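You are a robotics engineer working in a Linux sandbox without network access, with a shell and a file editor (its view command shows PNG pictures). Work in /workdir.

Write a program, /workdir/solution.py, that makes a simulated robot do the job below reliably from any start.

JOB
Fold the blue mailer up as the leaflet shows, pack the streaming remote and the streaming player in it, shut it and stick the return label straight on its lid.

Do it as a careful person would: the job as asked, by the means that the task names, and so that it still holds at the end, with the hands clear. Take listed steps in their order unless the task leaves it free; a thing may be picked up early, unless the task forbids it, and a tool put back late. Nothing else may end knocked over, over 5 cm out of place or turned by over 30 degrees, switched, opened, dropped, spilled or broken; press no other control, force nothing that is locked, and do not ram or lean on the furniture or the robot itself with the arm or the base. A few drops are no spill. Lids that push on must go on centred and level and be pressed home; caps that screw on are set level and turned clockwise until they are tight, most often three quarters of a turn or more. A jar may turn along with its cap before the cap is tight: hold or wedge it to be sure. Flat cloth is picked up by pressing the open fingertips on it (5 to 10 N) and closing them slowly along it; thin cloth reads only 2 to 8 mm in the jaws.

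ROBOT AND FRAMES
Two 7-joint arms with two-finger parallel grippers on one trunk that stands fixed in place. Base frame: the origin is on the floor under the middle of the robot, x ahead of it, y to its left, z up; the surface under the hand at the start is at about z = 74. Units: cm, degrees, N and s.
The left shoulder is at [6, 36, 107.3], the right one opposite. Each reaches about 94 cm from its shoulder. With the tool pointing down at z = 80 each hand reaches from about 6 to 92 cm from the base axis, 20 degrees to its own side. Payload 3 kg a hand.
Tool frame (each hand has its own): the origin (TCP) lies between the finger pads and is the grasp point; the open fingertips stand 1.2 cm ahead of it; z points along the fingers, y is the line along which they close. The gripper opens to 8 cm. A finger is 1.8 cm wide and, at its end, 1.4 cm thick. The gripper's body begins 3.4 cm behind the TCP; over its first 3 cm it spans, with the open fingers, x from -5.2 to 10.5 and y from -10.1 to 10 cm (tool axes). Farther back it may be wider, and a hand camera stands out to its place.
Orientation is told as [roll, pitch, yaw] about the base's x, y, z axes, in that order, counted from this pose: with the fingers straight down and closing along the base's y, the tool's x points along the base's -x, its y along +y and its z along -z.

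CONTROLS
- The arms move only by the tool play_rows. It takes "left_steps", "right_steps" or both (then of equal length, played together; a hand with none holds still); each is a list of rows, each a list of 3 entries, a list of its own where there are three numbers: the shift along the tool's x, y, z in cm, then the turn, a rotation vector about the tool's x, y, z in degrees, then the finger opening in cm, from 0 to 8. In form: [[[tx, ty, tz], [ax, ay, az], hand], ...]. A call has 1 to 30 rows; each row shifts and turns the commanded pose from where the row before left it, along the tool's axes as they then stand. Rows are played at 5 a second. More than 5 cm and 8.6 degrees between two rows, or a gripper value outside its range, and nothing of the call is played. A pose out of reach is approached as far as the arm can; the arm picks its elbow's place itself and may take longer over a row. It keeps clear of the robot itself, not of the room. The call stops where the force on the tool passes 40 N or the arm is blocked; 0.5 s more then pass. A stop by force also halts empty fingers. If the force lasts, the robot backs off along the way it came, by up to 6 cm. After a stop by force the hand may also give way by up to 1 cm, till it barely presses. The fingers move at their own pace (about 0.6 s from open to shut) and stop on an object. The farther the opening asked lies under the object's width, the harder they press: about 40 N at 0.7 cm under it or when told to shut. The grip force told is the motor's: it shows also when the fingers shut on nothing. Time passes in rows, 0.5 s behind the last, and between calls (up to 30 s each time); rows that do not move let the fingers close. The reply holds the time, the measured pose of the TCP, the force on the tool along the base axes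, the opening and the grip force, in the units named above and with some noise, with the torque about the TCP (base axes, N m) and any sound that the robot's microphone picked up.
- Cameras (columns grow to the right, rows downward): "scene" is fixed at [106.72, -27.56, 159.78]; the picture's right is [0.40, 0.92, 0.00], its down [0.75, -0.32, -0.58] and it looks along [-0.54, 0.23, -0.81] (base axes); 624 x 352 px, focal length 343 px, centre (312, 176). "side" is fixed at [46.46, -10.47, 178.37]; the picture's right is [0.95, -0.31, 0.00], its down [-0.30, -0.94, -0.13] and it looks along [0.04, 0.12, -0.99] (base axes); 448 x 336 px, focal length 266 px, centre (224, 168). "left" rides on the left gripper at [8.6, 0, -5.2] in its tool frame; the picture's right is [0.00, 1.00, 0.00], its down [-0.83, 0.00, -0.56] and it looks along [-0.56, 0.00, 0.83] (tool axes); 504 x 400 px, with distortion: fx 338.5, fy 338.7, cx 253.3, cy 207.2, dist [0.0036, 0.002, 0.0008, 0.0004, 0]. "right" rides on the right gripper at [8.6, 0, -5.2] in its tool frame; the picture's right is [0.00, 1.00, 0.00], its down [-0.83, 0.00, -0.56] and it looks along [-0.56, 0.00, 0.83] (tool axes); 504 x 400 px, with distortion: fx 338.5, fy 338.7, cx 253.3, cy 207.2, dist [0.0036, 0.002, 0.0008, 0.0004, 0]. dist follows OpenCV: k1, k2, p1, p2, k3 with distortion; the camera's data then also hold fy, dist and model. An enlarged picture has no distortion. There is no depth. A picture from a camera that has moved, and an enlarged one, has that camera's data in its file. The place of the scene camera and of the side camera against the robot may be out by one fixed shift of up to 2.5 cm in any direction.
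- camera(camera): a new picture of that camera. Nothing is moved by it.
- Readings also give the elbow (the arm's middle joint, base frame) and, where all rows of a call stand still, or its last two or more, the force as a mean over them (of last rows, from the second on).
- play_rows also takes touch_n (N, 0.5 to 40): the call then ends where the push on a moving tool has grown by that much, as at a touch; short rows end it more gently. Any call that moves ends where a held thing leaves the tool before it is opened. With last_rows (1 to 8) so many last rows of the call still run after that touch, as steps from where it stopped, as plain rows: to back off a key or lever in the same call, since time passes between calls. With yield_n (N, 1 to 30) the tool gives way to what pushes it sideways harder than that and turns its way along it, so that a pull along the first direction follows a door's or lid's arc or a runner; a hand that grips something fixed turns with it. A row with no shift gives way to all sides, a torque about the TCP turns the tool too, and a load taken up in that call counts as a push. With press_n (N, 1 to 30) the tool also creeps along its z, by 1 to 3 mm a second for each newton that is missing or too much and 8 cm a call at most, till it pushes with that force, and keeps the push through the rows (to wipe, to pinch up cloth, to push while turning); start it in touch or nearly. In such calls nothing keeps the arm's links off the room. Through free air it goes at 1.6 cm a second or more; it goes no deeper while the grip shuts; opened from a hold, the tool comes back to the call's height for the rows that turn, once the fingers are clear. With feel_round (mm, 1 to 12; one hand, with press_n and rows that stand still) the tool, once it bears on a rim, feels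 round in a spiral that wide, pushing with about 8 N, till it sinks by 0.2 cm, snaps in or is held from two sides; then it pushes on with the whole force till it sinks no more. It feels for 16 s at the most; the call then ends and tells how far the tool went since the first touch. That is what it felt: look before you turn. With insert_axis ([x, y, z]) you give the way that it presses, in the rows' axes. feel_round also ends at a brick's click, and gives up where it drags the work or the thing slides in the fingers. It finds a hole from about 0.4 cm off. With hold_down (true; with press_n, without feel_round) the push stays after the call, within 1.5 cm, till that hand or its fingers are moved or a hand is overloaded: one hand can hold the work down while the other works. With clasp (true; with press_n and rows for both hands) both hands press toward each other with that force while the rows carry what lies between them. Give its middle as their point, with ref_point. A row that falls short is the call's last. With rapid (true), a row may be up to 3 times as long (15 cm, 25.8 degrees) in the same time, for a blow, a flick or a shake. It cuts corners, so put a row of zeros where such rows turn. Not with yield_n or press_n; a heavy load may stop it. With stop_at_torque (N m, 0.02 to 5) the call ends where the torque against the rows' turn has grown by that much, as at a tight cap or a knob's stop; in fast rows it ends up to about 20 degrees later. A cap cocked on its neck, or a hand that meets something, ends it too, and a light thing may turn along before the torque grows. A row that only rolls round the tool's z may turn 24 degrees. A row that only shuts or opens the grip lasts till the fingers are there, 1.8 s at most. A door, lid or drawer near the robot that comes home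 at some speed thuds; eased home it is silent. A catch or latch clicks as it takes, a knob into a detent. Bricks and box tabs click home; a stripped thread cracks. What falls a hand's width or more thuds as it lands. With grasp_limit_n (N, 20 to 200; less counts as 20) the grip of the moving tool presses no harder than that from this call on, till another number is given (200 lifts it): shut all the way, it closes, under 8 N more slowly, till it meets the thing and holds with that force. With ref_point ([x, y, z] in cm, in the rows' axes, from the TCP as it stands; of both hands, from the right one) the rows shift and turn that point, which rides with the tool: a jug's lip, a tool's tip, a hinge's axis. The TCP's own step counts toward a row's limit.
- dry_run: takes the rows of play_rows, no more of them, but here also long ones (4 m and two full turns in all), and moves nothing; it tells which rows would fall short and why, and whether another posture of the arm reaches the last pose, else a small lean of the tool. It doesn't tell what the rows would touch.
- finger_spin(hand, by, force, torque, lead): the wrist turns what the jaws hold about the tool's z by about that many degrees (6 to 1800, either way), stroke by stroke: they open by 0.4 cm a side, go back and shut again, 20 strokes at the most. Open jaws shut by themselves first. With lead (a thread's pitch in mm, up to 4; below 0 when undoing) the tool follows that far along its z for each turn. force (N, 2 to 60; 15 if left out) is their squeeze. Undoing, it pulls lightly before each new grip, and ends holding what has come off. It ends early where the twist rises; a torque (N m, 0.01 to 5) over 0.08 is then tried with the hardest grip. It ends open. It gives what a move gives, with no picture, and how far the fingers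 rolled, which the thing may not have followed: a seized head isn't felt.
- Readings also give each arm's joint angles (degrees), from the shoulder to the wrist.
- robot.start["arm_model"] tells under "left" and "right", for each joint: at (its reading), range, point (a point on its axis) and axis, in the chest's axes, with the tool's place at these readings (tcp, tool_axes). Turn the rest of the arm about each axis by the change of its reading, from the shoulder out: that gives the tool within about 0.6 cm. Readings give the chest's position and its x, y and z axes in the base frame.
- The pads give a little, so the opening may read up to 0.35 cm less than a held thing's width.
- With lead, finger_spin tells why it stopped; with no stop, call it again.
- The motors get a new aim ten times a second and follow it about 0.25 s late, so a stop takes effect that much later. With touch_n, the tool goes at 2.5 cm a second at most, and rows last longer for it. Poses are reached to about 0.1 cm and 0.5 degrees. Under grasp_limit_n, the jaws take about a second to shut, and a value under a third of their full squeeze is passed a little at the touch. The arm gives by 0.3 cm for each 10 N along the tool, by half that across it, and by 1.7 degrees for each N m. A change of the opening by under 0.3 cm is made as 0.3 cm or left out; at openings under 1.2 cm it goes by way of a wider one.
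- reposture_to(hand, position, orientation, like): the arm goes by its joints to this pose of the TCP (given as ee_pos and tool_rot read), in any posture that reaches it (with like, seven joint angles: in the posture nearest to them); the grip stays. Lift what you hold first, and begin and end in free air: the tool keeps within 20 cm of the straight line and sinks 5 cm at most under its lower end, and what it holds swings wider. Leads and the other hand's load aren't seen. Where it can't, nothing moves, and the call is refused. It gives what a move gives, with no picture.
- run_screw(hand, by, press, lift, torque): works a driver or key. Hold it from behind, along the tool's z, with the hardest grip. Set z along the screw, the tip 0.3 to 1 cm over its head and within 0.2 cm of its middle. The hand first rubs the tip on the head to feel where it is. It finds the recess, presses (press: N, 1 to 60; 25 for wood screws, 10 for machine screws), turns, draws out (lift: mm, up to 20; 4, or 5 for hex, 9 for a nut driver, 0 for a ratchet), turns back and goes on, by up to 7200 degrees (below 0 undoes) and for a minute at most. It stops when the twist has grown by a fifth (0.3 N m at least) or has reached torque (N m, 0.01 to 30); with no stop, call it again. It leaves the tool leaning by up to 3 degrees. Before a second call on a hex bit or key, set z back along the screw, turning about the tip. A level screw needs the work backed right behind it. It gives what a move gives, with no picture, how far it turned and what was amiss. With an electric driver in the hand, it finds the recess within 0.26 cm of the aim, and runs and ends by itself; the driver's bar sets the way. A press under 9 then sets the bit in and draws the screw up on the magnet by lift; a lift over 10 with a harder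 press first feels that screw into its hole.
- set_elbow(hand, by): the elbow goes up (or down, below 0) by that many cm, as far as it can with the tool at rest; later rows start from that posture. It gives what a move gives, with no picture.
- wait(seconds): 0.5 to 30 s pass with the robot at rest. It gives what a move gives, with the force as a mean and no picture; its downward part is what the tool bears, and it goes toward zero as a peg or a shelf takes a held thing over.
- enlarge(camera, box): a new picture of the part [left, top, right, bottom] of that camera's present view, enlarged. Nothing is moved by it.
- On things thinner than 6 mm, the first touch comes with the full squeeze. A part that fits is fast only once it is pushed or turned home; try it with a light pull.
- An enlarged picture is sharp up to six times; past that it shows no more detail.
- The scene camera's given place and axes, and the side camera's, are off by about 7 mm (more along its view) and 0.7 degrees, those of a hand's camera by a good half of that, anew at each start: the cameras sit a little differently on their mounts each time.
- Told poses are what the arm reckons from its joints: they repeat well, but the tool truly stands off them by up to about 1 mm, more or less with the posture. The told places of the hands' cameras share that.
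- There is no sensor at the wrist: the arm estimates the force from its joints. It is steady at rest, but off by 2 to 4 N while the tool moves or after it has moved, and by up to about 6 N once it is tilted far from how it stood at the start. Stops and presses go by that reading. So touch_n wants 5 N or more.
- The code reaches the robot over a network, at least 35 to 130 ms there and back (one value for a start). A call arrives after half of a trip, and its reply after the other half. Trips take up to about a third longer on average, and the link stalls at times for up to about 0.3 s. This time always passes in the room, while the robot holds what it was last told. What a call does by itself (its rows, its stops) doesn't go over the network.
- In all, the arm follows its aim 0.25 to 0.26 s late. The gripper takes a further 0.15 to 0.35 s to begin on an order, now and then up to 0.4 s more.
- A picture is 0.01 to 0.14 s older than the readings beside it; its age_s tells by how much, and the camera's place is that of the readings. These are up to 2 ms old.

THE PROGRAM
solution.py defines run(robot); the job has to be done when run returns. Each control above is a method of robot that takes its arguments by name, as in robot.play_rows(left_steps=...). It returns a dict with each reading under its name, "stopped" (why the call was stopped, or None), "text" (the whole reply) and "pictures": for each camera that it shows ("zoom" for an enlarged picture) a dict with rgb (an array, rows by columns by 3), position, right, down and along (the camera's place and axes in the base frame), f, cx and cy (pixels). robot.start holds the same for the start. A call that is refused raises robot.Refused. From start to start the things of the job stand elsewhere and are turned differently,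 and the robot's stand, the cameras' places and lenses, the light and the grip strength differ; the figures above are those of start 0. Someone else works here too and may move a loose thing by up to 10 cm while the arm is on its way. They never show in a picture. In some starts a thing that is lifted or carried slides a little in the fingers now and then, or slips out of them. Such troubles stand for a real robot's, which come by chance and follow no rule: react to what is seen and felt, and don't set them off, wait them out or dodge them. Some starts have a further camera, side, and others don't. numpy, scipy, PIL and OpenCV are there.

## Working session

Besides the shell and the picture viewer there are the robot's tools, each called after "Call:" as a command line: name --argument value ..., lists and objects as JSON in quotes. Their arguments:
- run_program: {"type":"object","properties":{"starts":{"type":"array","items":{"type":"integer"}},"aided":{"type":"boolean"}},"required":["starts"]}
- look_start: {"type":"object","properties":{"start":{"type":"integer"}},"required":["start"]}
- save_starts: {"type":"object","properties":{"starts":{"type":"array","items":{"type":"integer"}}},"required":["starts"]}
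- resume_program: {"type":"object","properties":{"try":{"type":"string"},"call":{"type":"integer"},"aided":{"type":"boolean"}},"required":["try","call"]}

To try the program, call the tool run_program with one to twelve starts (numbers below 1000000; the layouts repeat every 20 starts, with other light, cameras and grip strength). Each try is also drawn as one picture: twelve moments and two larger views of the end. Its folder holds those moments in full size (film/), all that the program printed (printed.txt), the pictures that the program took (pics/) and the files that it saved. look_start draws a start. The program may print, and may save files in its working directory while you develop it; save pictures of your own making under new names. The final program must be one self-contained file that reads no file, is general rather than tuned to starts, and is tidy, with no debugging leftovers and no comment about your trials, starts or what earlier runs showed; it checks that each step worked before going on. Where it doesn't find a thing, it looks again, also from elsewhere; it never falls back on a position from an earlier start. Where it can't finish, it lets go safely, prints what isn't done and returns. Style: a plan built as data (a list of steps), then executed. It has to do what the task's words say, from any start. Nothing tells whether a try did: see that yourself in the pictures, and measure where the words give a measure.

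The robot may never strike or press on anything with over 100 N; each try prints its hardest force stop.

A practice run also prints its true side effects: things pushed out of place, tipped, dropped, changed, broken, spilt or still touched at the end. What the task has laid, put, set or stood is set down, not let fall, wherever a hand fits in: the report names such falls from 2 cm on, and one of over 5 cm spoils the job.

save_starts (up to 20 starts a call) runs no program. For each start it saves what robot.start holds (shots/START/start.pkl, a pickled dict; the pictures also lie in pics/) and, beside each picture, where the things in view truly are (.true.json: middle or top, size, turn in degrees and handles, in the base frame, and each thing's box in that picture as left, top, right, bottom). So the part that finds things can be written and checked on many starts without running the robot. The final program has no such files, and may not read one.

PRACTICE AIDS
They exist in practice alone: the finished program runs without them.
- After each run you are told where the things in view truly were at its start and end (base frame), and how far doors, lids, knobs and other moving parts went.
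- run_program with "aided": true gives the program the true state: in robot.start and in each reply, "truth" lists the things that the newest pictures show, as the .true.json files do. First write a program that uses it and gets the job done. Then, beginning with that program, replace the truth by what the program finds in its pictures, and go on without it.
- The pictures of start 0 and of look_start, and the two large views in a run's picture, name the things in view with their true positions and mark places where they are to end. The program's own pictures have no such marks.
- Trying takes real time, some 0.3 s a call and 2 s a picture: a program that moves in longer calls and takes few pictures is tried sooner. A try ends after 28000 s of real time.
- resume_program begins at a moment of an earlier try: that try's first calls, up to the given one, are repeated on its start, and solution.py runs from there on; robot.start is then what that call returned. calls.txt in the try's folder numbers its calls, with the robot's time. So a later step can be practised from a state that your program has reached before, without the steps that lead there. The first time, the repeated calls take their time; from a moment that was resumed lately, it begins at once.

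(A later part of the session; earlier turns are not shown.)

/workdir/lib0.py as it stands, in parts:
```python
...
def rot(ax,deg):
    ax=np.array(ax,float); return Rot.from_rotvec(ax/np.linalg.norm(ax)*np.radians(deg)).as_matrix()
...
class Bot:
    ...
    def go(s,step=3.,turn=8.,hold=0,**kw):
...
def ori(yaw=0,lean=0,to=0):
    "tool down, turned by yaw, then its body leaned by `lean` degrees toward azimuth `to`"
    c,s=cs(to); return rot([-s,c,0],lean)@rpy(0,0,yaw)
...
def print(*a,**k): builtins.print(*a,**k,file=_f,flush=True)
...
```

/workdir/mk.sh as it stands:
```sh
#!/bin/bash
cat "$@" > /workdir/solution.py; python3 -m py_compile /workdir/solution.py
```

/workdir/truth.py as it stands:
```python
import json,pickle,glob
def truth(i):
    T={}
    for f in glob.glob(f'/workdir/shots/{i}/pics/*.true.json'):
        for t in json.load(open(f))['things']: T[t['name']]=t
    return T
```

Call:
resume_program --try "026_start12" --call 270 --aided true

```text
start 12: the program ran to its end; ended at 453 s after 64 calls; force stops 0; side effects: rp box is still touched; picture: runs/027_start12/film.png
truly, at the start (base frame, cm): blue mailer middle [55.3, -5.3, 74.1], turned -87.0 degrees; streaming remote middle [47.3, 25.4, 74.8], turned -68.0 degrees; blue mailer inside top [55.7, -5.3, 74.3], turned -87.0 degrees; streaming player middle [65.1, 24.0, 74.8], turned -109.0 degrees; return label middle [59.4, -44.0, 81.5], turned -78.0 degrees; blue mailer right inner wall middle [56.2, -24.1, 74.1], turned to 0.0 degrees (shut 90.0, open 0.0); blue mailer right wall top middle [56.1, -20.9, 74.1], turned to 0.0 degrees (shut 90.0, open 0.0); blue mailer right outer wall middle [55.9, -17.6, 74.1], turned to -0.0 degrees (shut 90.0, open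 0.0); blue mailer right front ear middle [47.7, -17.1, 74.1], turned to -0.0 degrees (shut 90.0, open 0.0); blue mailer right back ear middle [64.1, -16.3, 74.1], turned to 0.0 degrees (shut 90.0, open 0.0); label feeder middle [63.4, -43.1, 77.7], turned -78.0 degrees; blue mailer front wall middle [47.0, -5.8, 74.1], turned to 0.0 degrees (shut 90.0, open 0.0); blue mailer right lid wing middle [72.4, -14.8, 74.1], turned to 0.0 degrees (shut 90.0, open 0.0); blue mailer left inner wall middle [54.3, 13.5, 74.1], turned to 0.0 degrees (shut 90.0, open 0.0); blue mailer back wall middle [63.6, -4.9, 74.1], turned to -0.0 degrees (shut 90.0, open 0.0); blue mailer left wall top middle [54.5, 10.2, 74.1], turned to 0.0 degrees (shut 90.0, open 0.0)
truly, at the end (base frame, cm): blue mailer middle [55.5, -5.5, 74.1], turned -86.0 degrees; streaming remote middle [47.3, 25.4, 74.8], turned -68.0 degrees; blue mailer inside top [55.9, -5.5, 74.3], turned -86.0 degrees; streaming player middle [65.1, 24.0, 74.8], turned -109.0 degrees; return label middle [59.4, -44.0, 81.5], turned -78.0 degrees; blue mailer right outer wall middle [56.4, -17.8, 74.2], turned to 0.0 degrees (shut 90.0, open 0.0); blue mailer left inner wall middle [54.5, 8.0, 81.0], turned to 1.5 degrees (shut 90.0, open 0.0); blue mailer right wall top middle [56.7, -21.0, 74.2], turned to -0.0 degrees (shut 90.0, open 0.0); blue mailer right front ear middle [48.2, -17.4, 74.2], turned to 0.1 degrees (shut 90.0, open 0.0); blue mailer right back ear middle [64.5, -16.2, 74.2], turned to 0.1 degrees (shut 90.0, open 0.0); blue mailer left outer wall middle [54.6, 6.3, 75.8], turned to 34.2 degrees (shut 90.0, open 0.0); blue mailer right inner wall middle [56.9, -24.3, 74.2], turned to -0.0 degrees (shut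 90.0, open 0.0); blue mailer front wall middle [47.2, -6.1, 74.1], turned to 0.0 degrees (shut 90.0, open 0.0); blue mailer back wall middle [63.9, -4.9, 74.1], turned to -0.0 degrees (shut 90.0, open 0.0); blue mailer left front ear middle [46.5, 5.2, 74.2], turned to 0.0 degrees (shut 90.0, open 0.0); blue mailer left back ear middle [62.8, 6.5, 74.2], turned to 0.0 degrees (shut 90.0, open 0.0)
truly, parts that move: blue mailer right inner wall turns from 90 (shut) to 0 (open) degrees: 0 at the start, 0 to 0 on the way, -0 at the end; blue mailer right wall top turns from 90 (shut) to 0 (open) degrees: 0 at the start, 0 to 0 on the way, -0 at the end; blue mailer right outer wall turns from 90 (shut) to 0 (open) degrees: -0 at the start, -0 to 0.1 on the way, 0 at the end; blue mailer right front ear turns from 90 (shut) to 0 (open) degrees: -0 at the start, -0 to 0.1 on the way, 0.1 at the end; blue mailer right back ear turns from 90 (shut) to 0 (open) degrees: 0 at the start, 0 to 0.1 on the way, 0.1 at the end; blue mailer front wall turns from 90 (shut) to 0 (open) degrees: 0 at the start, 0 to 0 on the way, 0 at the end; blue mailer right lid wing turns from 90 (shut) to 0 (open) degrees: 0 at the start, 0 to 0.1 on the way, 0.1 at the end; blue mailer left inner wall turns from 90 (shut) to 0 (open) degrees: 0 at the start, -10.5 to 9.8 on the way, 1.5 at the end
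```

```bash
cd /workdir && ./lg 150 | grep -v "^  <>\|frame"
```

```text
/workdir/runs/027_start12
  <start> LI=2 LO=88 LT=30 | box [55.5, -5.5, 74.1] -86.0 0
[] t=258.7 l:[-0.14 13.74  9.85] F[ 2.5 -3.5  2. ] g0.0 r:[ 0.02 -7.49  0.65] F[-0.9 -0.1 13.9] g4.99
  <in> LI=2 LO=88 LT=30 | box [55.5, -5.5, 74.1] -86.0 0
  <down 50> LO=43 | box [55.5, -5.5, 74.1] -86.0 0
  <free> LO=66 | box [55.5, -5.5, 74.1] -86.0 0
  <down 25> LI=-1 LO=16 LT=22 | box [55.5, -5.5, 74.1] -86.0 0
  <free> LI=-1 LO=39 LT=22 | box [55.5, -5.5, 74.1] -86.0 0
  <down 2> LI=-4 LT=12 | box [55.5, -5.5, 74.1] -86.0 0
  <free> LI=-2 LO=22 LT=22 | box [55.5, -5.5, 74.1] -86.0 0
  <out> LI=2 LO=14 LT=32 | box [55.5, -5.5, 74.1] -86.0 0
  <fold 120 0> LI=1 LO=22 LT=29 | box [55.5, -5.5, 74.1] -86.0 0
  <free> LO=21 LT=26 | box [55.5, -5.5, 74.1] -86.0 0
  <fold 120 15> LO=22 LT=26 | box [55.5, -5.5, 74.1] -86.0 0
  <free> LO=19 LT=28 | box [55.5, -5.5, 74.1] -86.0 0
  <fold 143 0> LI=1 LO=22 LT=29 | box [55.5, -5.5, 74.1] -86.0 0
  <free> LI=1 LO=22 LT=28 | box [55.5, -5.5, 74.1] -86.0 0
  <fold 143 0> LI=1 LO=22 LT=28 | box [55.5, -5.5, 74.1] -86.0 0
  <free> LI=1 LO=22 LT=27 | box [55.5, -5.5, 74.1] -86.0 0
  <fold 143 15> LI=10 LO=73 LT=110 | box [55.5, -5.5, 74.1] -86.0 0
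  <free> LI=2 LO=34 LT=65 | box [55.5, -5.5, 74.1] -86.0 0
  <60 s> LI=2 LO=34 | box [55.5, -5.5, 74.1] -86.0 0
```

```bash
cd /workdir && python3 -c "
import pickle
for i in (0,6):
    d=pickle.load(open(f'shots/{i}/start.pkl','rb'))
    print([k for k in d])
    print(d['arm_model']['left'] if i==0 else d['arm_model']['right']); print(d['chest position'],d['chest axes'])
print([ (pickle.load(open(f'shots/{i}/start.pkl','rb'))['chest position']) for i in range(20)])
"
cat > e1.py <<'EOF'
def run(robot):
    import pickle
    b=Bot(robot); out=[]
    # the left camera looks level at the right hand
    RL=rot(X,-56)@ori(-90)
    b.go(left=([55,35,110],ori(-90),8),right=([55,-25,105],ori(),8))
    b.go(left=([55,18,104],RL,8))
    for yaw,g in ((0,0),(90,0),(90,8)):
        b.go(right=([55,-22,108],ori(yaw),g),hold=5)
        r=robot.camera(camera='left'); p=r['pictures']['left']
        out.append((p,b.last['right_ee_pos'],b.last['right_tool_rot'],g))
    pickle.dump(out,open('sil.pkl','wb'))
EOF
./mk.sh lib0.py e1.py
```

```text
['stopped', 'text', 't', 'left_ee_pos', 'left_tool_rot', 'left_contact_force', 'left_ft_torque', 'left_gripper_width', 'left_grasp_force', 'left_joint angles', 'left_elbow', 'right_ee_pos', 'right_tool_rot', 'right_contact_force', 'right_ft_torque', 'right_gripper_width', 'right_grasp_force', 'right_joint angles', 'right_elbow', 'chest position', 'chest axes', 'pictures', 'arm_model']
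{'at': [-1.93, -14.77, 2.42, 145.77, 0.82, 49.02, -0.06], 'range': [[-164.0, 164.0], [-99.0, 99.0], [-164.0, 164.0], [6.0, 174.0], [-164.0, 164.0], [-33.0, 179.0], [-209.0, 119.0]], 'point': [[6.0, 36.0, 0.0], [6.0, 36.0, 0.0], [-2.05, 35.73, 30.56], [5.92, 35.65, 32.66], [40.31, 35.6, 13.68], [40.31, 35.6, 13.68], [49.11, 35.62, 2.98]], 'axis': [[0.0, 0.0, -1.0], [-0.0336, 0.9994, 0.0], [0.2548, 0.0086, -0.9669], [0.0073, 0.9999, 0.0108], [-0.7546, -0.0016, 0.6562], [-0.0021, 1.0, 0.0], [0.0005, 0.0, 1.0]], 'slides': [False, False, False, False, False, False, False], 'tcp': [49.1, 35.62, -7.02], 'tool_axes': [[-1.0, -0.0011, 0.0005], [-0.0011, 1.0, 0.0], [-0.0005, 0.0, -1.0]]}
[0.0, -0.0, 107.3] [[1.0, 0.0004, 0.0], [-0.0004, 1.0, 0.0], [0.0, 0.0, 1.0]]
['stopped', 'text', 't', 'left_ee_pos', 'left_tool_rot', 'left_contact_force', 'left_ft_torque', 'left_gripper_width', 'left_grasp_force', 'left_joint angles', 'left_elbow', 'right_ee_pos', 'right_tool_rot', 'right_contact_force', 'right_ft_torque', 'right_gripper_width', 'right_grasp_force', 'right_joint angles', 'right_elbow', 'chest position', 'chest axes', 'pictures', 'arm_model']
{'at': [-3.61, -0.33, 0.17, 133.52, 0.02, 46.81, -3.43], 'range': [[-164.0, 164.0], [-99.0, 99.0], [-164.0, 164.0], [6.0, 174.0], [-164.0, 164.0], [-33.0, 179.0], [-209.0, 119.0]], 'point': [[6.0, -36.0, 0.0], [6.0, -36.0, 0.0], [5.82, -35.99, 31.6], [14.05, -36.48, 31.65], [47.64, -38.5, 11.38], [47.64, -38.5, 11.38], [56.42, -39.03, 0.68]], 'axis': [[0.0, 0.0, 1.0], [0.063, 0.998, 0.0], [-0.0058, 0.0004, 1.0], [0.06, 0.9982, 0.0], [0.7278, -0.0438, -0.6844], [0.0603, 0.9982, 0.0002], [0.0, 0.0002, -1.0]], 'slides': [False, False, False, False, False, False, False], 'tcp': [56.42, -39.03, -9.32], 'tool_axes': [[-1.0, 0.0005, 0.0], [0.0005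, 1.0, 0.0002], [0.0, 0.0002, -1.0]]}
[-0.01, 0.01, 107.31] [[1.0, 0.0004, 0.0], [-0.0004, 1.0, 0.0], [0.0, 0.0, 1.0]]
[[0.0, -0.0, 107.3], [0.02, -0.01, 107.29], [0.0, 0.01, 107.29], [-0.0, 0.0, 107.3], [0.01, -0.01, 107.3], [-0.0, 0.0, 107.29], [-0.01, 0.01, 107.31], [-0.01, 0.01, 107.31], [0.01, -0.0, 107.32], [-0.01, 0.0, 107.3], [0.02, 0.0, 107.3], [0.01, -0.01, 107.3], [-0.0, 0.01, 107.29], [0.0, 0.0, 107.3], [-0.0, 0.01, 107.29], [0.0, 0.01, 107.3], [0.02, 0.0, 107.3], [-0.0, -0.01, 107.31], [-0.0, 0.0, 107.29], [0.02, 0.0, 107.3]]
```

Call:
run_program --starts '[12]'

```text
start 12: the program ran to its end; ended at 14 s after 8 calls; force stops 0; side effects: none; picture: runs/028_start12/film.png
truly, at the start (base frame, cm): blue mailer middle [55.3, -5.3, 74.1], turned -87.0 degrees; streaming remote middle [47.3, 25.4, 74.8], turned -68.0 degrees; blue mailer inside top [55.7, -5.3, 74.3], turned -87.0 degrees; streaming player middle [65.1, 24.0, 74.8], turned -109.0 degrees; return label middle [59.4, -44.0, 81.5], turned -78.0 degrees; blue mailer right inner wall middle [56.2, -24.1, 74.1], turned to 0.0 degrees (shut 90.0, open 0.0); blue mailer right wall top middle [56.1, -20.9, 74.1], turned to 0.0 degrees (shut 90.0, open 0.0); blue mailer right outer wall middle [55.9, -17.6, 74.1], turned to -0.0 degrees (shut 90.0, open 0.0); blue mailer right front ear middle [47.7, -17.1, 74.1], turned to -0.0 degrees (shut 90.0, open 0.0); blue mailer right back ear middle [64.1, -16.3, 74.1], turned to 0.0 degrees (shut 90.0, open 0.0); label feeder middle [63.4, -43.1, 77.7], turned -78.0 degrees; blue mailer front wall middle [47.0, -5.8, 74.1], turned to 0.0 degrees (shut 90.0, open 0.0); blue mailer right lid wing middle [72.4, -14.8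, 74.1], turned to 0.0 degrees (shut 90.0, open 0.0); blue mailer left inner wall middle [54.3, 13.5, 74.1], turned to 0.0 degrees (shut 90.0, open 0.0); blue mailer back wall middle [63.6, -4.9, 74.1], turned to -0.0 degrees (shut 90.0, open 0.0); blue mailer left wall top middle [54.5, 10.2, 74.1], turned to 0.0 degrees (shut 90.0, open 0.0)
truly, at the end (base frame, cm): blue mailer middle [55.3, -5.3, 74.1], turned -87.0 degrees; streaming remote middle [47.3, 25.4, 74.8], turned -68.0 degrees; blue mailer inside top [55.7, -5.3, 74.3], turned -87.0 degrees; streaming player middle [65.1, 24.0, 74.8], turned -109.0 degrees; return label middle [59.4, -44.0, 81.5], turned -78.0 degrees; blue mailer left inner wall middle [54.3, 13.5, 74.1], turned to 0.0 degrees (shut 90.0, open 0.0); blue mailer left wall top middle [54.5, 10.2, 74.1], turned to 0.0 degrees (shut 90.0, open 0.0); blue mailer left outer wall middle [54.7, 6.9, 74.1], turned to -0.0 degrees (shut 90.0, open 0.0); blue mailer left back ear middle [62.9, 6.4, 74.1], turned to 0.0 degrees (shut 90.0, open 0.0); blue mailer left front ear middle [46.5, 5.6, 74.1], turned to -0.0 degrees (shut 90.0, open 0.0); blue mailer right wall top middle [56.1, -20.9, 74.1], turned to 0.0 degrees (shut 90.0, open 0.0); blue mailer right inner wall middle [56.2, -24.1, 74.1], turned to 0.0 degrees (shut 90.0, open 0.0); blue mailer right outer wall middle [55.9, -17.6, 74.1], turned to -0.0 degrees (shut 90.0, open 0.0); blue mailer right front ear middle [47.7, -17.1, 74.1], turned to -0.0 degrees (shut 90.0, open 0.0); blue mailer right back ear middle [64.1, -16.3, 74.1], turned to 0.0 degrees (shut 90.0, open 0.0); blue mailer left lid wing middle [71.3, 5.8, 74.1], turned to 0.0 degrees (shut 90.0, open 0.0)
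truly, parts that move: blue mailer right inner wall turns from 90 (shut) to 0 (open) degrees: 0 at the start, 0 to 0 on the way, 0 at the end; blue mailer right wall top turns from 90 (shut) to 0 (open) degrees: 0 at the start, 0 to 0 on the way, 0 at the end; blue mailer right outer wall turns from 90 (shut) to 0 (open) degrees: -0 at the start, -0 to -0 on the way, -0 at the end; blue mailer right front ear turns from 90 (shut) to 0 (open) degrees: -0 at the start, -0 to -0 on the way, -0 at the end; blue mailer right back ear turns from 90 (shut) to 0 (open) degrees: 0 at the start, 0 to 0 on the way, 0 at the end; blue mailer front wall turns from 90 (shut) to 0 (open) degrees: 0 at the start, 0 to 0 on the way, 0 at the end; blue mailer right lid wing turns from 90 (shut) to 0 (open) degrees: 0 at the start, 0 to 0 on the way, 0 at the end; blue mailer left inner wall turns from 90 (shut) to 0 (open) degrees: 0 at the start, 0 to 0 on the way, 0 at the end
```

```bash
cd /workdir && cat > sil.py <<'EOF'
import pickle,numpy as np,cv2
from scipy.spatial.transform import Rotation as Rot
out=pickle.load(open('runs/028_start12/sil.pkl','rb')); ims=[]
for p,pos,r,g in out:
    print(np.round(p['position'],1),np.round(p['along'],2),np.round(p['down'],2),pos,r)
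    S=14; X,Zz=np.meshgrid(np.arange(-14,14,1/S),np.arange(24,-3,-1/S))
    P=np.stack([pos[0]+X,pos[1]+0*X,pos[2]-1.2+Zz],-1); d=P-p['position']; z=d@p['along']
    im=cv2.remap(p['rgb'],(p['cx']+p['f']*(d@p['right'])/z-.5).astype('f4'),(p['cy']+p['f']*(d@p['down'])/z-.5).astype('f4'),cv2.INTER_CUBIC)
    for x in range(-12,13,2): cv2.line(im,((x+14)*S,0),((x+14)*S,27*S),(255,0,0) if x==0 else (0,200,0),1) if x%4==0 else None
    for z in range(0,24,4): cv2.line(im,(0,(24-z)*S),(28*S,(24-z)*S),(0,200,0),1)
    ims.append(im)
cv2.imwrite('v/a.png',np.hstack(ims)[...,::-1])
EOF
python3 sil.py
```

```text
[ 55.   28.2 100.4] [ 0.01 -1.    0.  ] [0. 0. 1.] [55.04, -22.02, 109.17] [-0.3, 0.1, -0.2]
[ 55.   28.2 100.4] [ 0.01 -1.    0.  ] [0. 0. 1.] [55.05, -22.01, 109.2] [0.2, 0.2, 90.0]
[ 55.   28.2 100.4] [ 0.01 -1.    0.  ] [0. 0. 1.] [55.05, -22.01, 109.2] [0.2, 0.2, 90.0]
```

View /workdir/v/a.png

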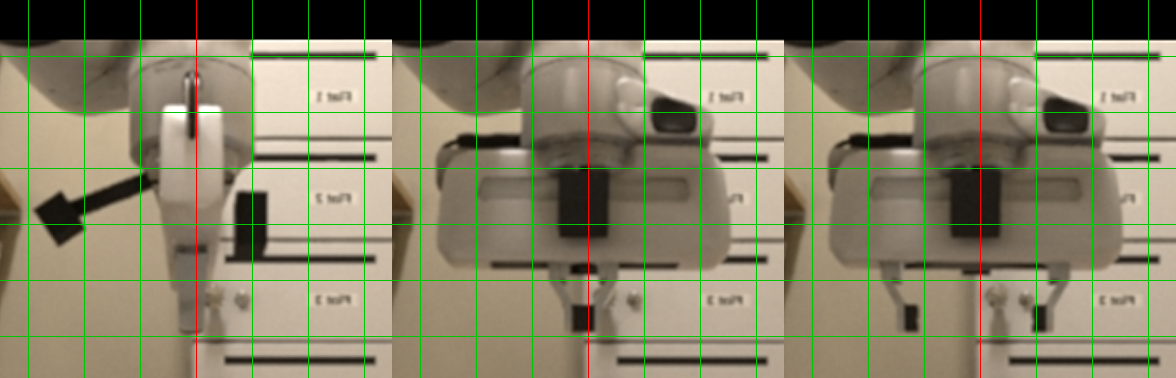

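```bash
cd /workdir && cat > kin.py <<'EOF'
"offline Panda model: reach and arm-to-arm clearance"
import numpy as np
from scipy.spatial.transform import Rotation as Rot
DH=[(0,33.3,0),(0,0,-90),(0,31.6,90),(8.25,0,90),(-8.25,38.4,-90),(0,0,90),(8.8,0,90)]
LO=np.radians([-164,-99,-164,-174,-164,1,-164]); HI=np.radians([164,99,164,-6,164,213,164])
BASE={'left':np.array([6,36,74.]),'right':np.array([6,-36,74.])}
HOME=np.radians([0,-10,0,-140,0,130,45])
def fk(h,q):
    T=np.eye(4); T[:3,3]=BASE[h]; out=[]
    for (a,d,al),t in zip(DH,q):
        ca,sa=np.cos(np.radians(al)),np.sin(np.radians(al)); c,s=np.cos(t),np.sin(t)
        T=T@np.array([[c,-s,0,a],[s*ca,c*ca,-sa,-d*sa],[s*sa,c*sa,ca,d*ca],[0,0,0,1]]); out.append(T)
    E=np.eye(4); E[:3,:3]=Rot.from_euler('z',135,degrees=True).as_matrix(); E[2,3]=10+1.2+10.0*0+10.0*0+0+10.0*0+0
    E[2,3]=21.2+0.0
    return out+[T@E]          # last frame: fingertip
def ik(h,p,R,q,it=60):
    q=q.copy()
    for _ in range(it):
        F=fk(h,q); e=np.r_[p-F[-1][:3,3],20*Rot.from_matrix(R@F[-1][:3,:3].T).as_rotvec()]
        J=np.array([np.r_[np.cross(T[:3,2],F[-1][:3,3]-T[:3,3]),20*T[:3,2]] for T in F[:7]]).T
        Ji=J.T@np.linalg.inv(J@J.T+1.0*np.eye(6)); n=np.linalg.norm(e)
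        mid=(HOME-q)*np.array([.3,.3,1,.3,.6,.3,.05])
        lim=np.maximum(0,LO+.25-q)-np.maximum(0,q-HI+.25)
        dq=Ji@(e*min(1,6/max(n,1e-9)))+(np.eye(7)-Ji@J)@(.15*mid+.8*lim)
        q=np.clip(q+dq,LO,HI)
        if n<.02 and np.abs(dq).max()<2e-3: break
    return q,n
CAPS=[(0,(0,0,-33.3),(0,0,-5),7),(1,(0,0,-6),(0,0,6),6.5),(2,(0,0,-22),(0,0,-7),6.5),(2,(0,0,-7),(8.25,4,0),6),(3,(0,0,-6),(0,0,6),6.5),(3,(0,0,4),(-8.25,8,0),6),(4,(0,0,-31),(0,0,-21),6),
 (4,(0,6,-20),(0,9,-6),3.5),(4,(0,6,0),(0,8,0),5),(5,(0,0,-1),(0,0,1),5),(5,(8.8,-1,0),(8.8,4,0),4.6),(6,(0,0,5),(0,0,7),4.5),(6,(0,0,8),(4.5,4.5,8),2.5),
 (7,(0,-7.5,-9),(0,7.5,-9),3),(7,(0,-8,-6.7),(0,8,-6.7),2.2),(7,(9.3,0,-8.2),(3,0,-11),1.8),(7,(-3.6,0,-7),(-3.6,0,-9),2)]
NAMES='base sh up up2 elb elb2 fore fore2 bulge w5 w6 w7 knob hand1 hand2 cam box'.split()
def caps(h,q):
    F=fk(h,q); t=np.linspace(0,1,6)[:,None]
    return np.array([(np.array(a)*(1-t)+np.array(b)*t)@F[i][:3,:3].T+F[i][:3,3] for i,a,b,r in CAPS])
RAD=np.array([c[3] for c in CAPS])
def gap(ql,qr):
    A,B=caps('left',ql),caps('right',qr)
    D=np.linalg.norm(A[:,None,:,None]-B[None,:,None,:],axis=-1).min((2,3))-RAD[:,None]-RAD[None]
    i,j=np.unravel_index(D.argmin(),D.shape); return D[i,j],NAMES[i]+'/'+NAMES[j]
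def own(h,q):
    A=caps(h,q); D=np.linalg.norm(A[:2,None,:,None]-A[None,8:,None,:],axis=-1).min((2,3))-RAD[:2,None]-RAD[None,8:]
    return D.min()
def margin(q): 
    m=np.degrees(np.minimum(q-LO,HI-q)); return m.min(),m.argmin()+1
def reach(h,p,R,yaw):
    "from home, by way of an upright hand with this yaw"
    q=HOME.copy(); q[6]=np.clip(np.radians(45-yaw)+np.arctan2(p[1]-BASE[h][1],p[0]-6),LO[6],HI[6]); q[0]=np.arctan2(p[1]-BASE[h][1],p[0]-6)
    return ik(h,p,R,q,200)
if __name__=='__main__':
    print(fk('left',np.radians([1.93,-14.77,-2.42,-145.77,-.82,131,45]))[-1].round(2))
    print(fk('right',np.radians([21.1,-6.2,5.4,-130.4,.7,124.2,71]))[-1].round(2))
EOF
python3 kin.py
```

```text
[[-1.   -0.   -0.   49.11]
 [-0.    1.   -0.   35.63]
 [ 0.   -0.   -1.   99.78]
 [ 0.    0.    0.    1.  ]]
[[ -1.    -0.    -0.    50.69]
 [ -0.     1.    -0.   -13.62]
 [  0.    -0.    -1.   103.62]
 [  0.     0.     0.     1.  ]]
```

```bash
cd /workdir && sed -i '/E\[2,3\]=21.2+0.0/d; s/; E\[2,3\]=10+1.2.*$/; E[2,3]=21.9/' kin.py && cat > k1.py <<'EOF'
from kin import *
from truth import truth
def rot(ax,d): return Rot.from_rotvec(np.array(ax,float)*np.radians(d)).as_matrix()
X,Y,Z=np.eye(3)
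def cs(a): return np.cos(np.radians(a)),np.sin(np.radians(a))
def ori(yaw=0,lean=0,to=0):
    c,s=cs(to); return rot([-s,c,0],lean)@rot(Z,yaw)@np.diag([-1.,1,-1])
def sol(h,o,fy,p,yaw,lean=0,to=0):
    M=rot(Z,fy); return reach(h,o+M@np.array(p,float),M@ori(yaw,lean,to),yaw+fy)
if __name__=='__main__':
    o=np.array([55.3,-5.3,74])
    for L,R in ((((6,2,.5),-90,20,90),((-12,-4,.1),0)),(((6,3,.5),-90,25,90),((-5.3,-4,3),90)),(((0,5.2,3.8),-90,40,90),((0,-5,.4),90)),(((0,2.75,2.7),-90),((0,-7.3,.65),90,25,-90))):
        a=sol('left',o,3,*L); b=sol('right',o,3,*R); print(gap(a[0],b[0]),a[1],b[1])
    print(sol('right',np.zeros(3),0,(28,-25,94),0,35,180))
    for i in range(20):
        m=truth(i)['blue mailer']; o=np.array([*m['centre'][:2],74]); fy=m['yaw']+90; line=f'{i:2d} {o[:2]} {fy:4.0f}'
        for s in (1,-1):
            H,Fo=('left','right')[::s]; qh,e=sol(H,o,fy,(4.3,-s*1,.5),-180*s,25,0); res=[]
            for p,lean in (((-12,-s*4.5,.1),0),((-11.5,-s*4.5,1.5),25),((-6.3,-s*4.5,4.5),25),((-2.3,-s*4.5,3),25)):
                q,e2=sol(Fo,o,fy,p,0,lean,180); g=gap(*((qh,q)[::s])); res.append((g[0],margin(q)[0],own(Fo,q),e2))
            r=np.array(res); line+=f' | hold e{e:.1f} m{margin(qh)[0]:3.0f} gap{r[:,0].min():5.1f} m{r[:,1].min():3.0f} own{r[:,2].min():3.0f} e{r[:,3].max():.1f}'
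        print(line)
EOF
python3 k1.py
```

```text
(np.float64(4.6158255870574845), 'hand1/hand1') 0.004379907335649299 0.004248372742132428
(np.float64(3.2522591624964363), 'hand1/box') 0.006353211123129286 0.002064621140081674
(np.float64(4.591743307472555), 'box/box') 0.010050096209379826 0.0019163239276438091
(np.float64(2.2567957832752743), 'box/box') 0.0022859538518974682 0.01096860864141852
(array([ 0.79645502, -1.72787596,  0.09843563, -3.0368729 , -0.34559782,
        1.98642713,  1.62913432]), np.float64(25.02505711632027))
 0 [52.8  6. ]   20 | hold e1.3 m  0 gap  3.3 m 14 own 22 e0.0 | hold e0.0 m 35 gap -6.1 m 31 own 24 e0.0
 1 [44.9  0.5]  -16 | hold e5.2 m  0 gap  3.1 m 12 own 19 e0.0 | hold e0.0 m 57 gap -0.1 m 14 own 18 e0.0
 2 [ 47.  -14.4]  -24 | hold e9.8 m  0 gap  3.0 m  0 own 12 e12.1 | hold e0.0 m 53 gap  3.4 m 19 own 24 e0.0
 3 [55.6  0.8]    6 | hold e4.0 m  0 gap  3.1 m 18 own 22 e0.0 | hold e0.0 m 39 gap -1.1 m 31 own 28 e0.0
 4 [ 58.1 -12.6]  -16 | hold e13.3 m  0 gap  0.6 m  0 own 19 e5.9 | hold e0.0 m 49 gap  3.4 m 27 own 31 e0.0
 5 [57.1  1.3]  -17 | hold e11.1 m  0 gap  3.2 m 12 own 26 e0.0 | hold e0.0 m 41 gap  3.4 m 11 own 20 e0.0
 6 [ 59.4 -23.2]  -12 | hold e21.4 m  0 gap -6.0 m  0 own 16 e1.8 | hold e0.0 m 47 gap  3.4 m 44 own 41 e0.0
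 7 [53.7 -3.8]  -13 | hold e8.3 m  0 gap  3.1 m 14 own 21 e0.0 | hold e0.0 m 50 gap  3.4 m 16 own 20 e0.0
 8 [ 57.3 -11.6]   39 | hold e0.0 m  7 gap  3.4 m 10 own 18 e0.0 | hold e0.0 m 23 gap -5.6 m 53 own 44 e0.0
 9 [47.2 -4.2]   16 | hold e0.3 m  0 gap  3.3 m  1 own 13 e0.0 | hold e0.0 m 46 gap -5.1 m 36 own 28 e0.0
10 [43.6 -6.7]  -33 | hold e9.3 m  0 gap  3.1 m 11 own 17 e0.0 | hold e0.0 m 49 gap  3.4 m  4 own 15 e0.0
11 [ 44.7 -10.8]  -16 | hold e5.4 m  0 gap  2.8 m  0 own 12 e12.1 | hold e0.0 m 54 gap  1.0 m 27 own 28 e0.0
12 [55.3 -5.3]    3 | hold e4.6 m  0 gap  3.1 m  0 own 19 e2.5 | hold e0.0 m 46 gap  0.6 m 36 own 31 e0.0
13 [54.5  0.2]   10 | hold e2.9 m  0 gap  3.2 m 14 own 20 e0.0 | hold e0.0 m 41 gap -2.6 m 38 own 28 e0.0
14 [56.1 -2.4]   39 | hold e0.0 m  4 gap  3.4 m 10 own 21 e0.0 | hold e0.0 m 28 gap -5.9 m 54 own 36 e0.0
15 [55.8 -1.7]   41 | hold e0.0 m  5 gap  3.4 m 11 own 21 e0.0 | hold e0.0 m 27 gap -5.6 m 53 own 36 e0.0
16 [46.4 -9.3]    8 | hold e1.2 m  0 gap  3.3 m  0 own  9 e1.4 | hold e0.0 m 47 gap -3.2 m 41 own 30 e0.0
17 [ 43.7 -13.6]   54 | hold e0.0 m 14 gap  3.4 m 14 own 15 e0.0 | hold e0.0 m 22 gap -6.2 m 52 own 42 e0.0
18 [54.7 -3.6]   -8 | hold e7.2 m  0 gap  3.1 m  0 own 21 e5.4 | hold e0.0 m 47 gap  3.4 m 20 own 22 e0.0
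19 [58.6 -4.1]   -9 | hold e10.4 m  0 gap  3.1 m 12 own 23 e0.0 | hold e0.0 m 42 gap  3.4 m 22 own 25 e0.0
```

```bash
cd /workdir && python3 - <<'EOF'
s=open('kin.py').read()
s=s.replace("BASE=","LIM={'right':(LO,HI),'left':(LO+np.radians([0]*6+[90]),HI+np.radians([0]*6+[90]))}\nBASE=",1)
s=s.replace("    q=q.copy()\n","    q=q.copy(); LO,HI=LIM[h]\n").replace("def margin(q): \n","def margin(q,h):\n    LO,HI=LIM[h]\n").replace("    q=HOME.copy();","    LO,HI=LIM[h]; q=HOME.copy();")
open('kin.py','w').write(s)
EOF
cat > k2.py <<'EOF'
from k1 import *
for i in range(20):
    m=truth(i)['blue mailer']; o=np.array([*m['centre'][:2],74]); fy=m['yaw']+90; line=f'{i:2d} {o[:2]} {fy:4.0f}'
    for s in (1,-1):
        H,Fo=('left','right')[::s]; qh,e=sol(H,o,fy,(4.3,0,.5),-180*s,30,0); res=[]
        for p,lean in (((-12,-s*4.5,.1),0),((-11.5,-s*4.5,1.5),20),((-6.3,-s*4.5,4.5),20),((-2.3,-s*4.5,3),30)):
            q,e2=sol(Fo,o,fy,p,0,lean,180); g=gap(*((qh,q)[::s])); res.append((g[0],margin(q,Fo)[0],margin(q,Fo)[1],e2))
        r=np.array(res); line+=f' | hold e{e:.1f} m{margin(qh,H)[0]:3.0f} gap{r[:,0].min():5.1f} {g[1]:11s} m{r[:,1].min():3.0f} j{r[r[:,1].argmin(),2]:.0f} e{r[:,3].max():.1f}'
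    print(line)
EOF
python3 k2.py
```

```text
 0 [52.8  6. ]   20 | hold e0.0 m 52 gap  5.0 box/box     m 17 j6 e0.0 | hold e0.0 m 30 gap -0.6 w6/fore2    m 10 j7 e0.0
 1 [44.9  0.5]  -16 | hold e0.0 m 48 gap  5.0 box/box     m  8 j7 e0.0 | hold e0.0 m 56 gap  4.6 box/box     m  0 j7 e1.2
 2 [ 47.  -14.4]  -24 | hold e0.1 m 21 gap  4.4 box/box     m  0 j7 e10.0 | hold e0.0 m 55 gap  5.0 box/box     m 22 j6 e0.0
 3 [55.6  0.8]    6 | hold e0.0 m 41 gap  5.0 box/box     m 20 j6 e0.0 | hold e0.0 m 36 gap  4.3 box/box     m 26 j6 e0.0
 4 [ 58.1 -12.6]  -16 | hold e11.1 m  0 gap -0.1 box/hand2   m  0 j7 e3.8 | hold e0.0 m 47 gap  5.0 box/box     m 29 j6 e0.0
 5 [57.1  1.3]  -17 | hold e0.0 m 32 gap  4.1 box/box     m 13 j7 e0.0 | hold e0.0 m 40 gap  5.0 box/box     m 15 j6 e0.0
 6 [ 59.4 -23.2]  -12 | hold e28.3 m 16 gap -2.4 w7/hand2    m  9 j6 e0.0 | hold e0.0 m 46 gap  5.0 box/box     m 46 j2 e0.0
 7 [53.7 -3.8]  -13 | hold e0.0 m 34 gap  4.6 box/box     m  0 j7 e4.3 | hold e0.0 m 48 gap  5.0 box/box     m 18 j6 e0.0
 8 [ 57.3 -11.6]   39 | hold e0.0 m 38 gap  5.0 box/box     m 13 j6 e0.0 | hold e0.0 m 22 gap -3.5 fore2/fore2 m  7 j7 e0.0
 9 [47.2 -4.2]   16 | hold e0.0 m 51 gap  5.0 box/box     m  4 j6 e0.0 | hold e0.0 m 45 gap -0.1 bulge/fore2 m 10 j7 e0.0
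10 [43.6 -6.7]  -33 | hold e0.0 m 42 gap  5.0 box/box     m  9 j7 e0.0 | hold e0.0 m 50 gap  5.0 box/box     m  8 j6 e0.0
11 [ 44.7 -10.8]  -16 | hold e0.0 m 39 gap  4.5 box/box     m  0 j7 e10.0 | hold e0.0 m 56 gap  5.0 box/box     m 21 j6 e0.0
12 [55.3 -5.3]    3 | hold e0.0 m 33 gap  5.0 box/box     m 14 j6 e0.0 | hold e0.0 m 43 gap  5.0 box/box     m 31 j6 e0.0
13 [54.5  0.2]   10 | hold e0.0 m 43 gap  5.0 box/box     m 16 j6 e0.0 | hold e0.0 m 38 gap  2.1 box/box     m 20 j7 e0.0
14 [56.1 -2.4]   39 | hold e0.0 m 47 gap  5.0 box/box     m 14 j6 e0.0 | hold e0.0 m 27 gap -5.1 bulge/fore2 m  7 j7 e0.0
15 [55.8 -1.7]   41 | hold e0.0 m 49 gap  5.0 box/box     m 15 j6 e0.0 | hold e0.0 m 26 gap -5.3 bulge/fore2 m  7 j7 e0.0
16 [46.4 -9.3]    8 | hold e0.0 m 45 gap  5.0 box/box     m  0 j7 e0.1 | hold e0.0 m 46 gap  1.0 bulge/fore2 m 12 j7 e0.0
17 [ 43.7 -13.6]   54 | hold e0.0 m 54 gap  5.0 box/box     m 14 j4 e0.0 | hold e0.0 m 21 gap -2.5 fore2/fore2 m  0 j7 e0.6
18 [54.7 -3.6]   -8 | hold e0.0 m 33 gap  4.7 box/box     m  0 j7 e3.3 | hold e0.0 m 45 gap  5.0 box/box     m 21 j6 e0.0
19 [58.6 -4.1]   -9 | hold e0.8 m 14 gap  4.6 box/box     m 26 j6 e0.0 | hold e0.0 m 39 gap  5.0 box/box     m 24 j6 e0.0
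```

```bash
cd /workdir; ls; cat lib0.py; cat mk.sh; cat lg
```

```text
__pycache__
e1.py
geo.py
k1.py
k2.py
kin.py
lg
lib0.py
mk.sh
mont.py
pics
rect.py
runs
shots
sil.py
solution.py
start0
truth.py
v
import numpy as np, cv2
from scipy.spatial.transform import Rotation as Rot
np.set_printoptions(precision=2,suppress=True,linewidth=160)
HANDS=('left','right')
R0=np.diag([-1.,1,-1])
def rpy(r,p,y): return Rot.from_euler('xyz',[r,p,y],degrees=True).as_matrix()@R0
def rot(ax,deg):
    ax=np.array(ax,float); return Rot.from_rotvec(ax/np.linalg.norm(ax)*np.radians(deg)).as_matrix()
def V(*a): return np.array(a,float)
def cs(a): return np.cos(np.radians(a)),np.sin(np.radians(a))
X,Y,Z=np.eye(3)
SH={'left inner wall':'LI','left wall top':'LT','left outer wall':'LO','right inner wall':'RI','right wall top':'RT','right outer wall':'RO','front wall':'F','back wall':'B','lid':'lid','tuck flap':'tuck','left front ear':'LFE','right front ear':'RFE','left back ear':'LBE','right back ear':'RBE','left lid wing':'LW','right lid wing':'RW'}
class Bot:
    def __init__(s,robot):
        s.r=robot; s.last=robot.start; s.p={};s.R={};s.g={}
        for h in HANDS: s.sync(h); s.g[h]=round(s.last[h+'_gripper_width'],1)
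        s.o=V(0,0,0); s.M=np.eye(3); s.T={}
    def sync(s,h):
        s.p[h]=np.array(s.last[h+'_ee_pos']); s.R[h]=rpy(*s.last[h+'_tool_rot'])
    def rows(s,h,wps,ns):
        p,R=s.p[h],s.R[h]; rows=[]; g=s.g[h]
        for (q,S,g2),n in zip(wps,ns):
            rv=Rot.from_matrix(R.T@S).as_rotvec(degrees=True)/n; dR=Rot.from_rotvec(rv,degrees=True).as_matrix(); Rc=R
            g2=g if g2 is None else g2
            for i in range(n):
                rows.append([list(Rc.T@(q-p)/n),list(rv),float(g+(g2-g)*(i+1)/n)]); Rc=Rc@dR
            p,R,g=q,S,g2
        return rows,(p,R,g)
    def go(s,step=3.,turn=8.,hold=0,**kw):
        "waypoints are (fingertip in box frame, R in box frame, opening)"
        W={}
        for h in HANDS:
            if h in kw:
                w=kw.pop(h); w=[w] if isinstance(w,tuple) else w
                W[h]=[(s.o+s.M@(np.array(a[0],float)-1.2*a[1][:,2]),s.M@a[1],a[2] if len(a)>2 else None) for a in w]
        K=max(map(len,W.values())); ns=[1]*K
        for h,w in W.items():
            w+= [w[-1]]*(K-len(w)); p,R=s.p[h],s.R[h]
            for k,(q,S,g) in enumerate(w):
                ns[k]=max(ns[k],int(np.ceil(np.linalg.norm(q-p)/step)),int(np.ceil(np.degrees(Rot.from_matrix(R.T@S).magnitude())/turn))); p,R=q,S
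        rows={};end={}
        for h,w in W.items():
            rows[h],end[h]=s.rows(h,w,ns); rows[h]+=[[[0,0,0],[0,0,0],end[h][2]]]*hold
        N=len(rows[h])
        for k in range(0,N,30):
            s.last=s.r.play_rows(**{h+'_steps':rows[h][k:k+30] for h in W},**kw)
            if s.last['stopped']:
                print('STOP',s.last['stopped'])
                for h in W: s.sync(h)
                return s.last
        for h in W:
            s.p[h],s.R[h],s.g[h]=end[h]
            e=np.linalg.norm(s.p[h]-s.last[h+'_ee_pos'])
            if e>1.2: print('  !! short',h,round(e,1))
        for l in s.last['text'].split('\n'):
            if not l.startswith(('t:','left','right','chest','stops so far')): print('  >>',l)
        return s.last
    def tip(s,h):
        R=rpy(*s.last[h+'_tool_rot']); return s.M.T@(np.array(s.last[h+'_ee_pos'])+1.2*R[:,2]-s.o)
    def force(s,h): return s.M.T@np.array(s.last[h+'_contact_force'])
    def st(s,tag=''):
        print(f"[{tag}] t={s.last['t']}",*[f"{h[0]}:{s.tip(h)} F{s.force(h).round(1)} g{s.last[h+'_gripper_width']}" for h in HANDS])
    def truth(s,tag='',cams=('scene','side')):
        A={}; s.k+=1
        for c in cams:
            r=s.r.camera(camera=c); tr=r['truth']
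            if isinstance(tr,dict): tr=tr['things']
            for t in tr: t['_k']=s.k; s.T[t['name']]=t; A[t['name']]=t
        m=s.T['blue mailer']
        print(f'  <{tag}>',' '.join(f"{SH[n[12:]]}={t['now']:.0f}" for n,t in sorted(A.items()) if 'now' in t and n.startswith('blue') and abs(t['now'])>.6),'| box',m['centre'],m['yaw'],m['tilt'])
    def frame(s):
        m=s.T['blue mailer']; s.o=V(*m['centre'][:2],74); s.M=rot(Z,m['yaw']+90)
def ori(yaw=0,lean=0,to=0):
    "tool down, turned by yaw, then its body leaned by `lean` degrees toward azimuth `to`"
    c,s=cs(to); return rot([-s,c,0],lean)@rpy(0,0,yaw)
def pad(p,R,side,g):
    "tool tip so that the inner lower edge of the finger on tool-y `side` is at p"
    return (np.array(p,float)-side*g/2*R[:,1],R,g)
_f=open('log.txt','w')
import builtins
def print(*a,**k): builtins.print(*a,**k,file=_f,flush=True)
PIV={'back wall':(5.39,0),'front wall':(-5.41,0),'left outer wall':(0,9.33),'right outer wall':(0,-9.33)}
FLAT={'left inner wall':(0,15.9),'right inner wall':(0,-15.9),'left wall top':(0,15.24),'right wall top':(0,-15.24)}
def frame(s):
    A=[(0,0)];B=[s.T['blue mailer']['centre'][:2]]
    for n,p in list(PIV.items())+list(FLAT.items()):
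        t=s.T.get('blue mailer '+n)
        if t and abs(t['pivot'][2]-74.15)<.12 and t['_k']==s.k: A.append(p);B.append(t['pivot'][:2])
    A=np.array(A,float);B=np.array(B); a=A-A.mean(0);b=B-B.mean(0)
    th=np.arctan2((a[:,0]*b[:,1]-a[:,1]*b[:,0]).sum(),(a*b).sum()) if len(A)>2 else np.radians(s.T['blue mailer']['yaw']+90)
    s.M=rot(Z,np.degrees(th)); s.o=V(*(B.mean(0)-s.M[:2,:2]@A.mean(0)),74); print('  frame',s.o,round(np.degrees(th),2))
Bot.frame=frame; Bot.k=0
def fix(s,h):
    "in free air: take the measured pose as the commanded one"
    s.p[h]=np.array(s.last[h+'_ee_pos'])
Bot.fix=fix
#!/bin/bash
cat "$@" > /workdir/solution.py; python3 -m py_compile /workdir/solution.py
#!/bin/bash
d=$(ls -d /workdir/runs/* | tail -1); echo $d; cat $(find $d -name log.txt) | cut -c1-${1:-200}
```

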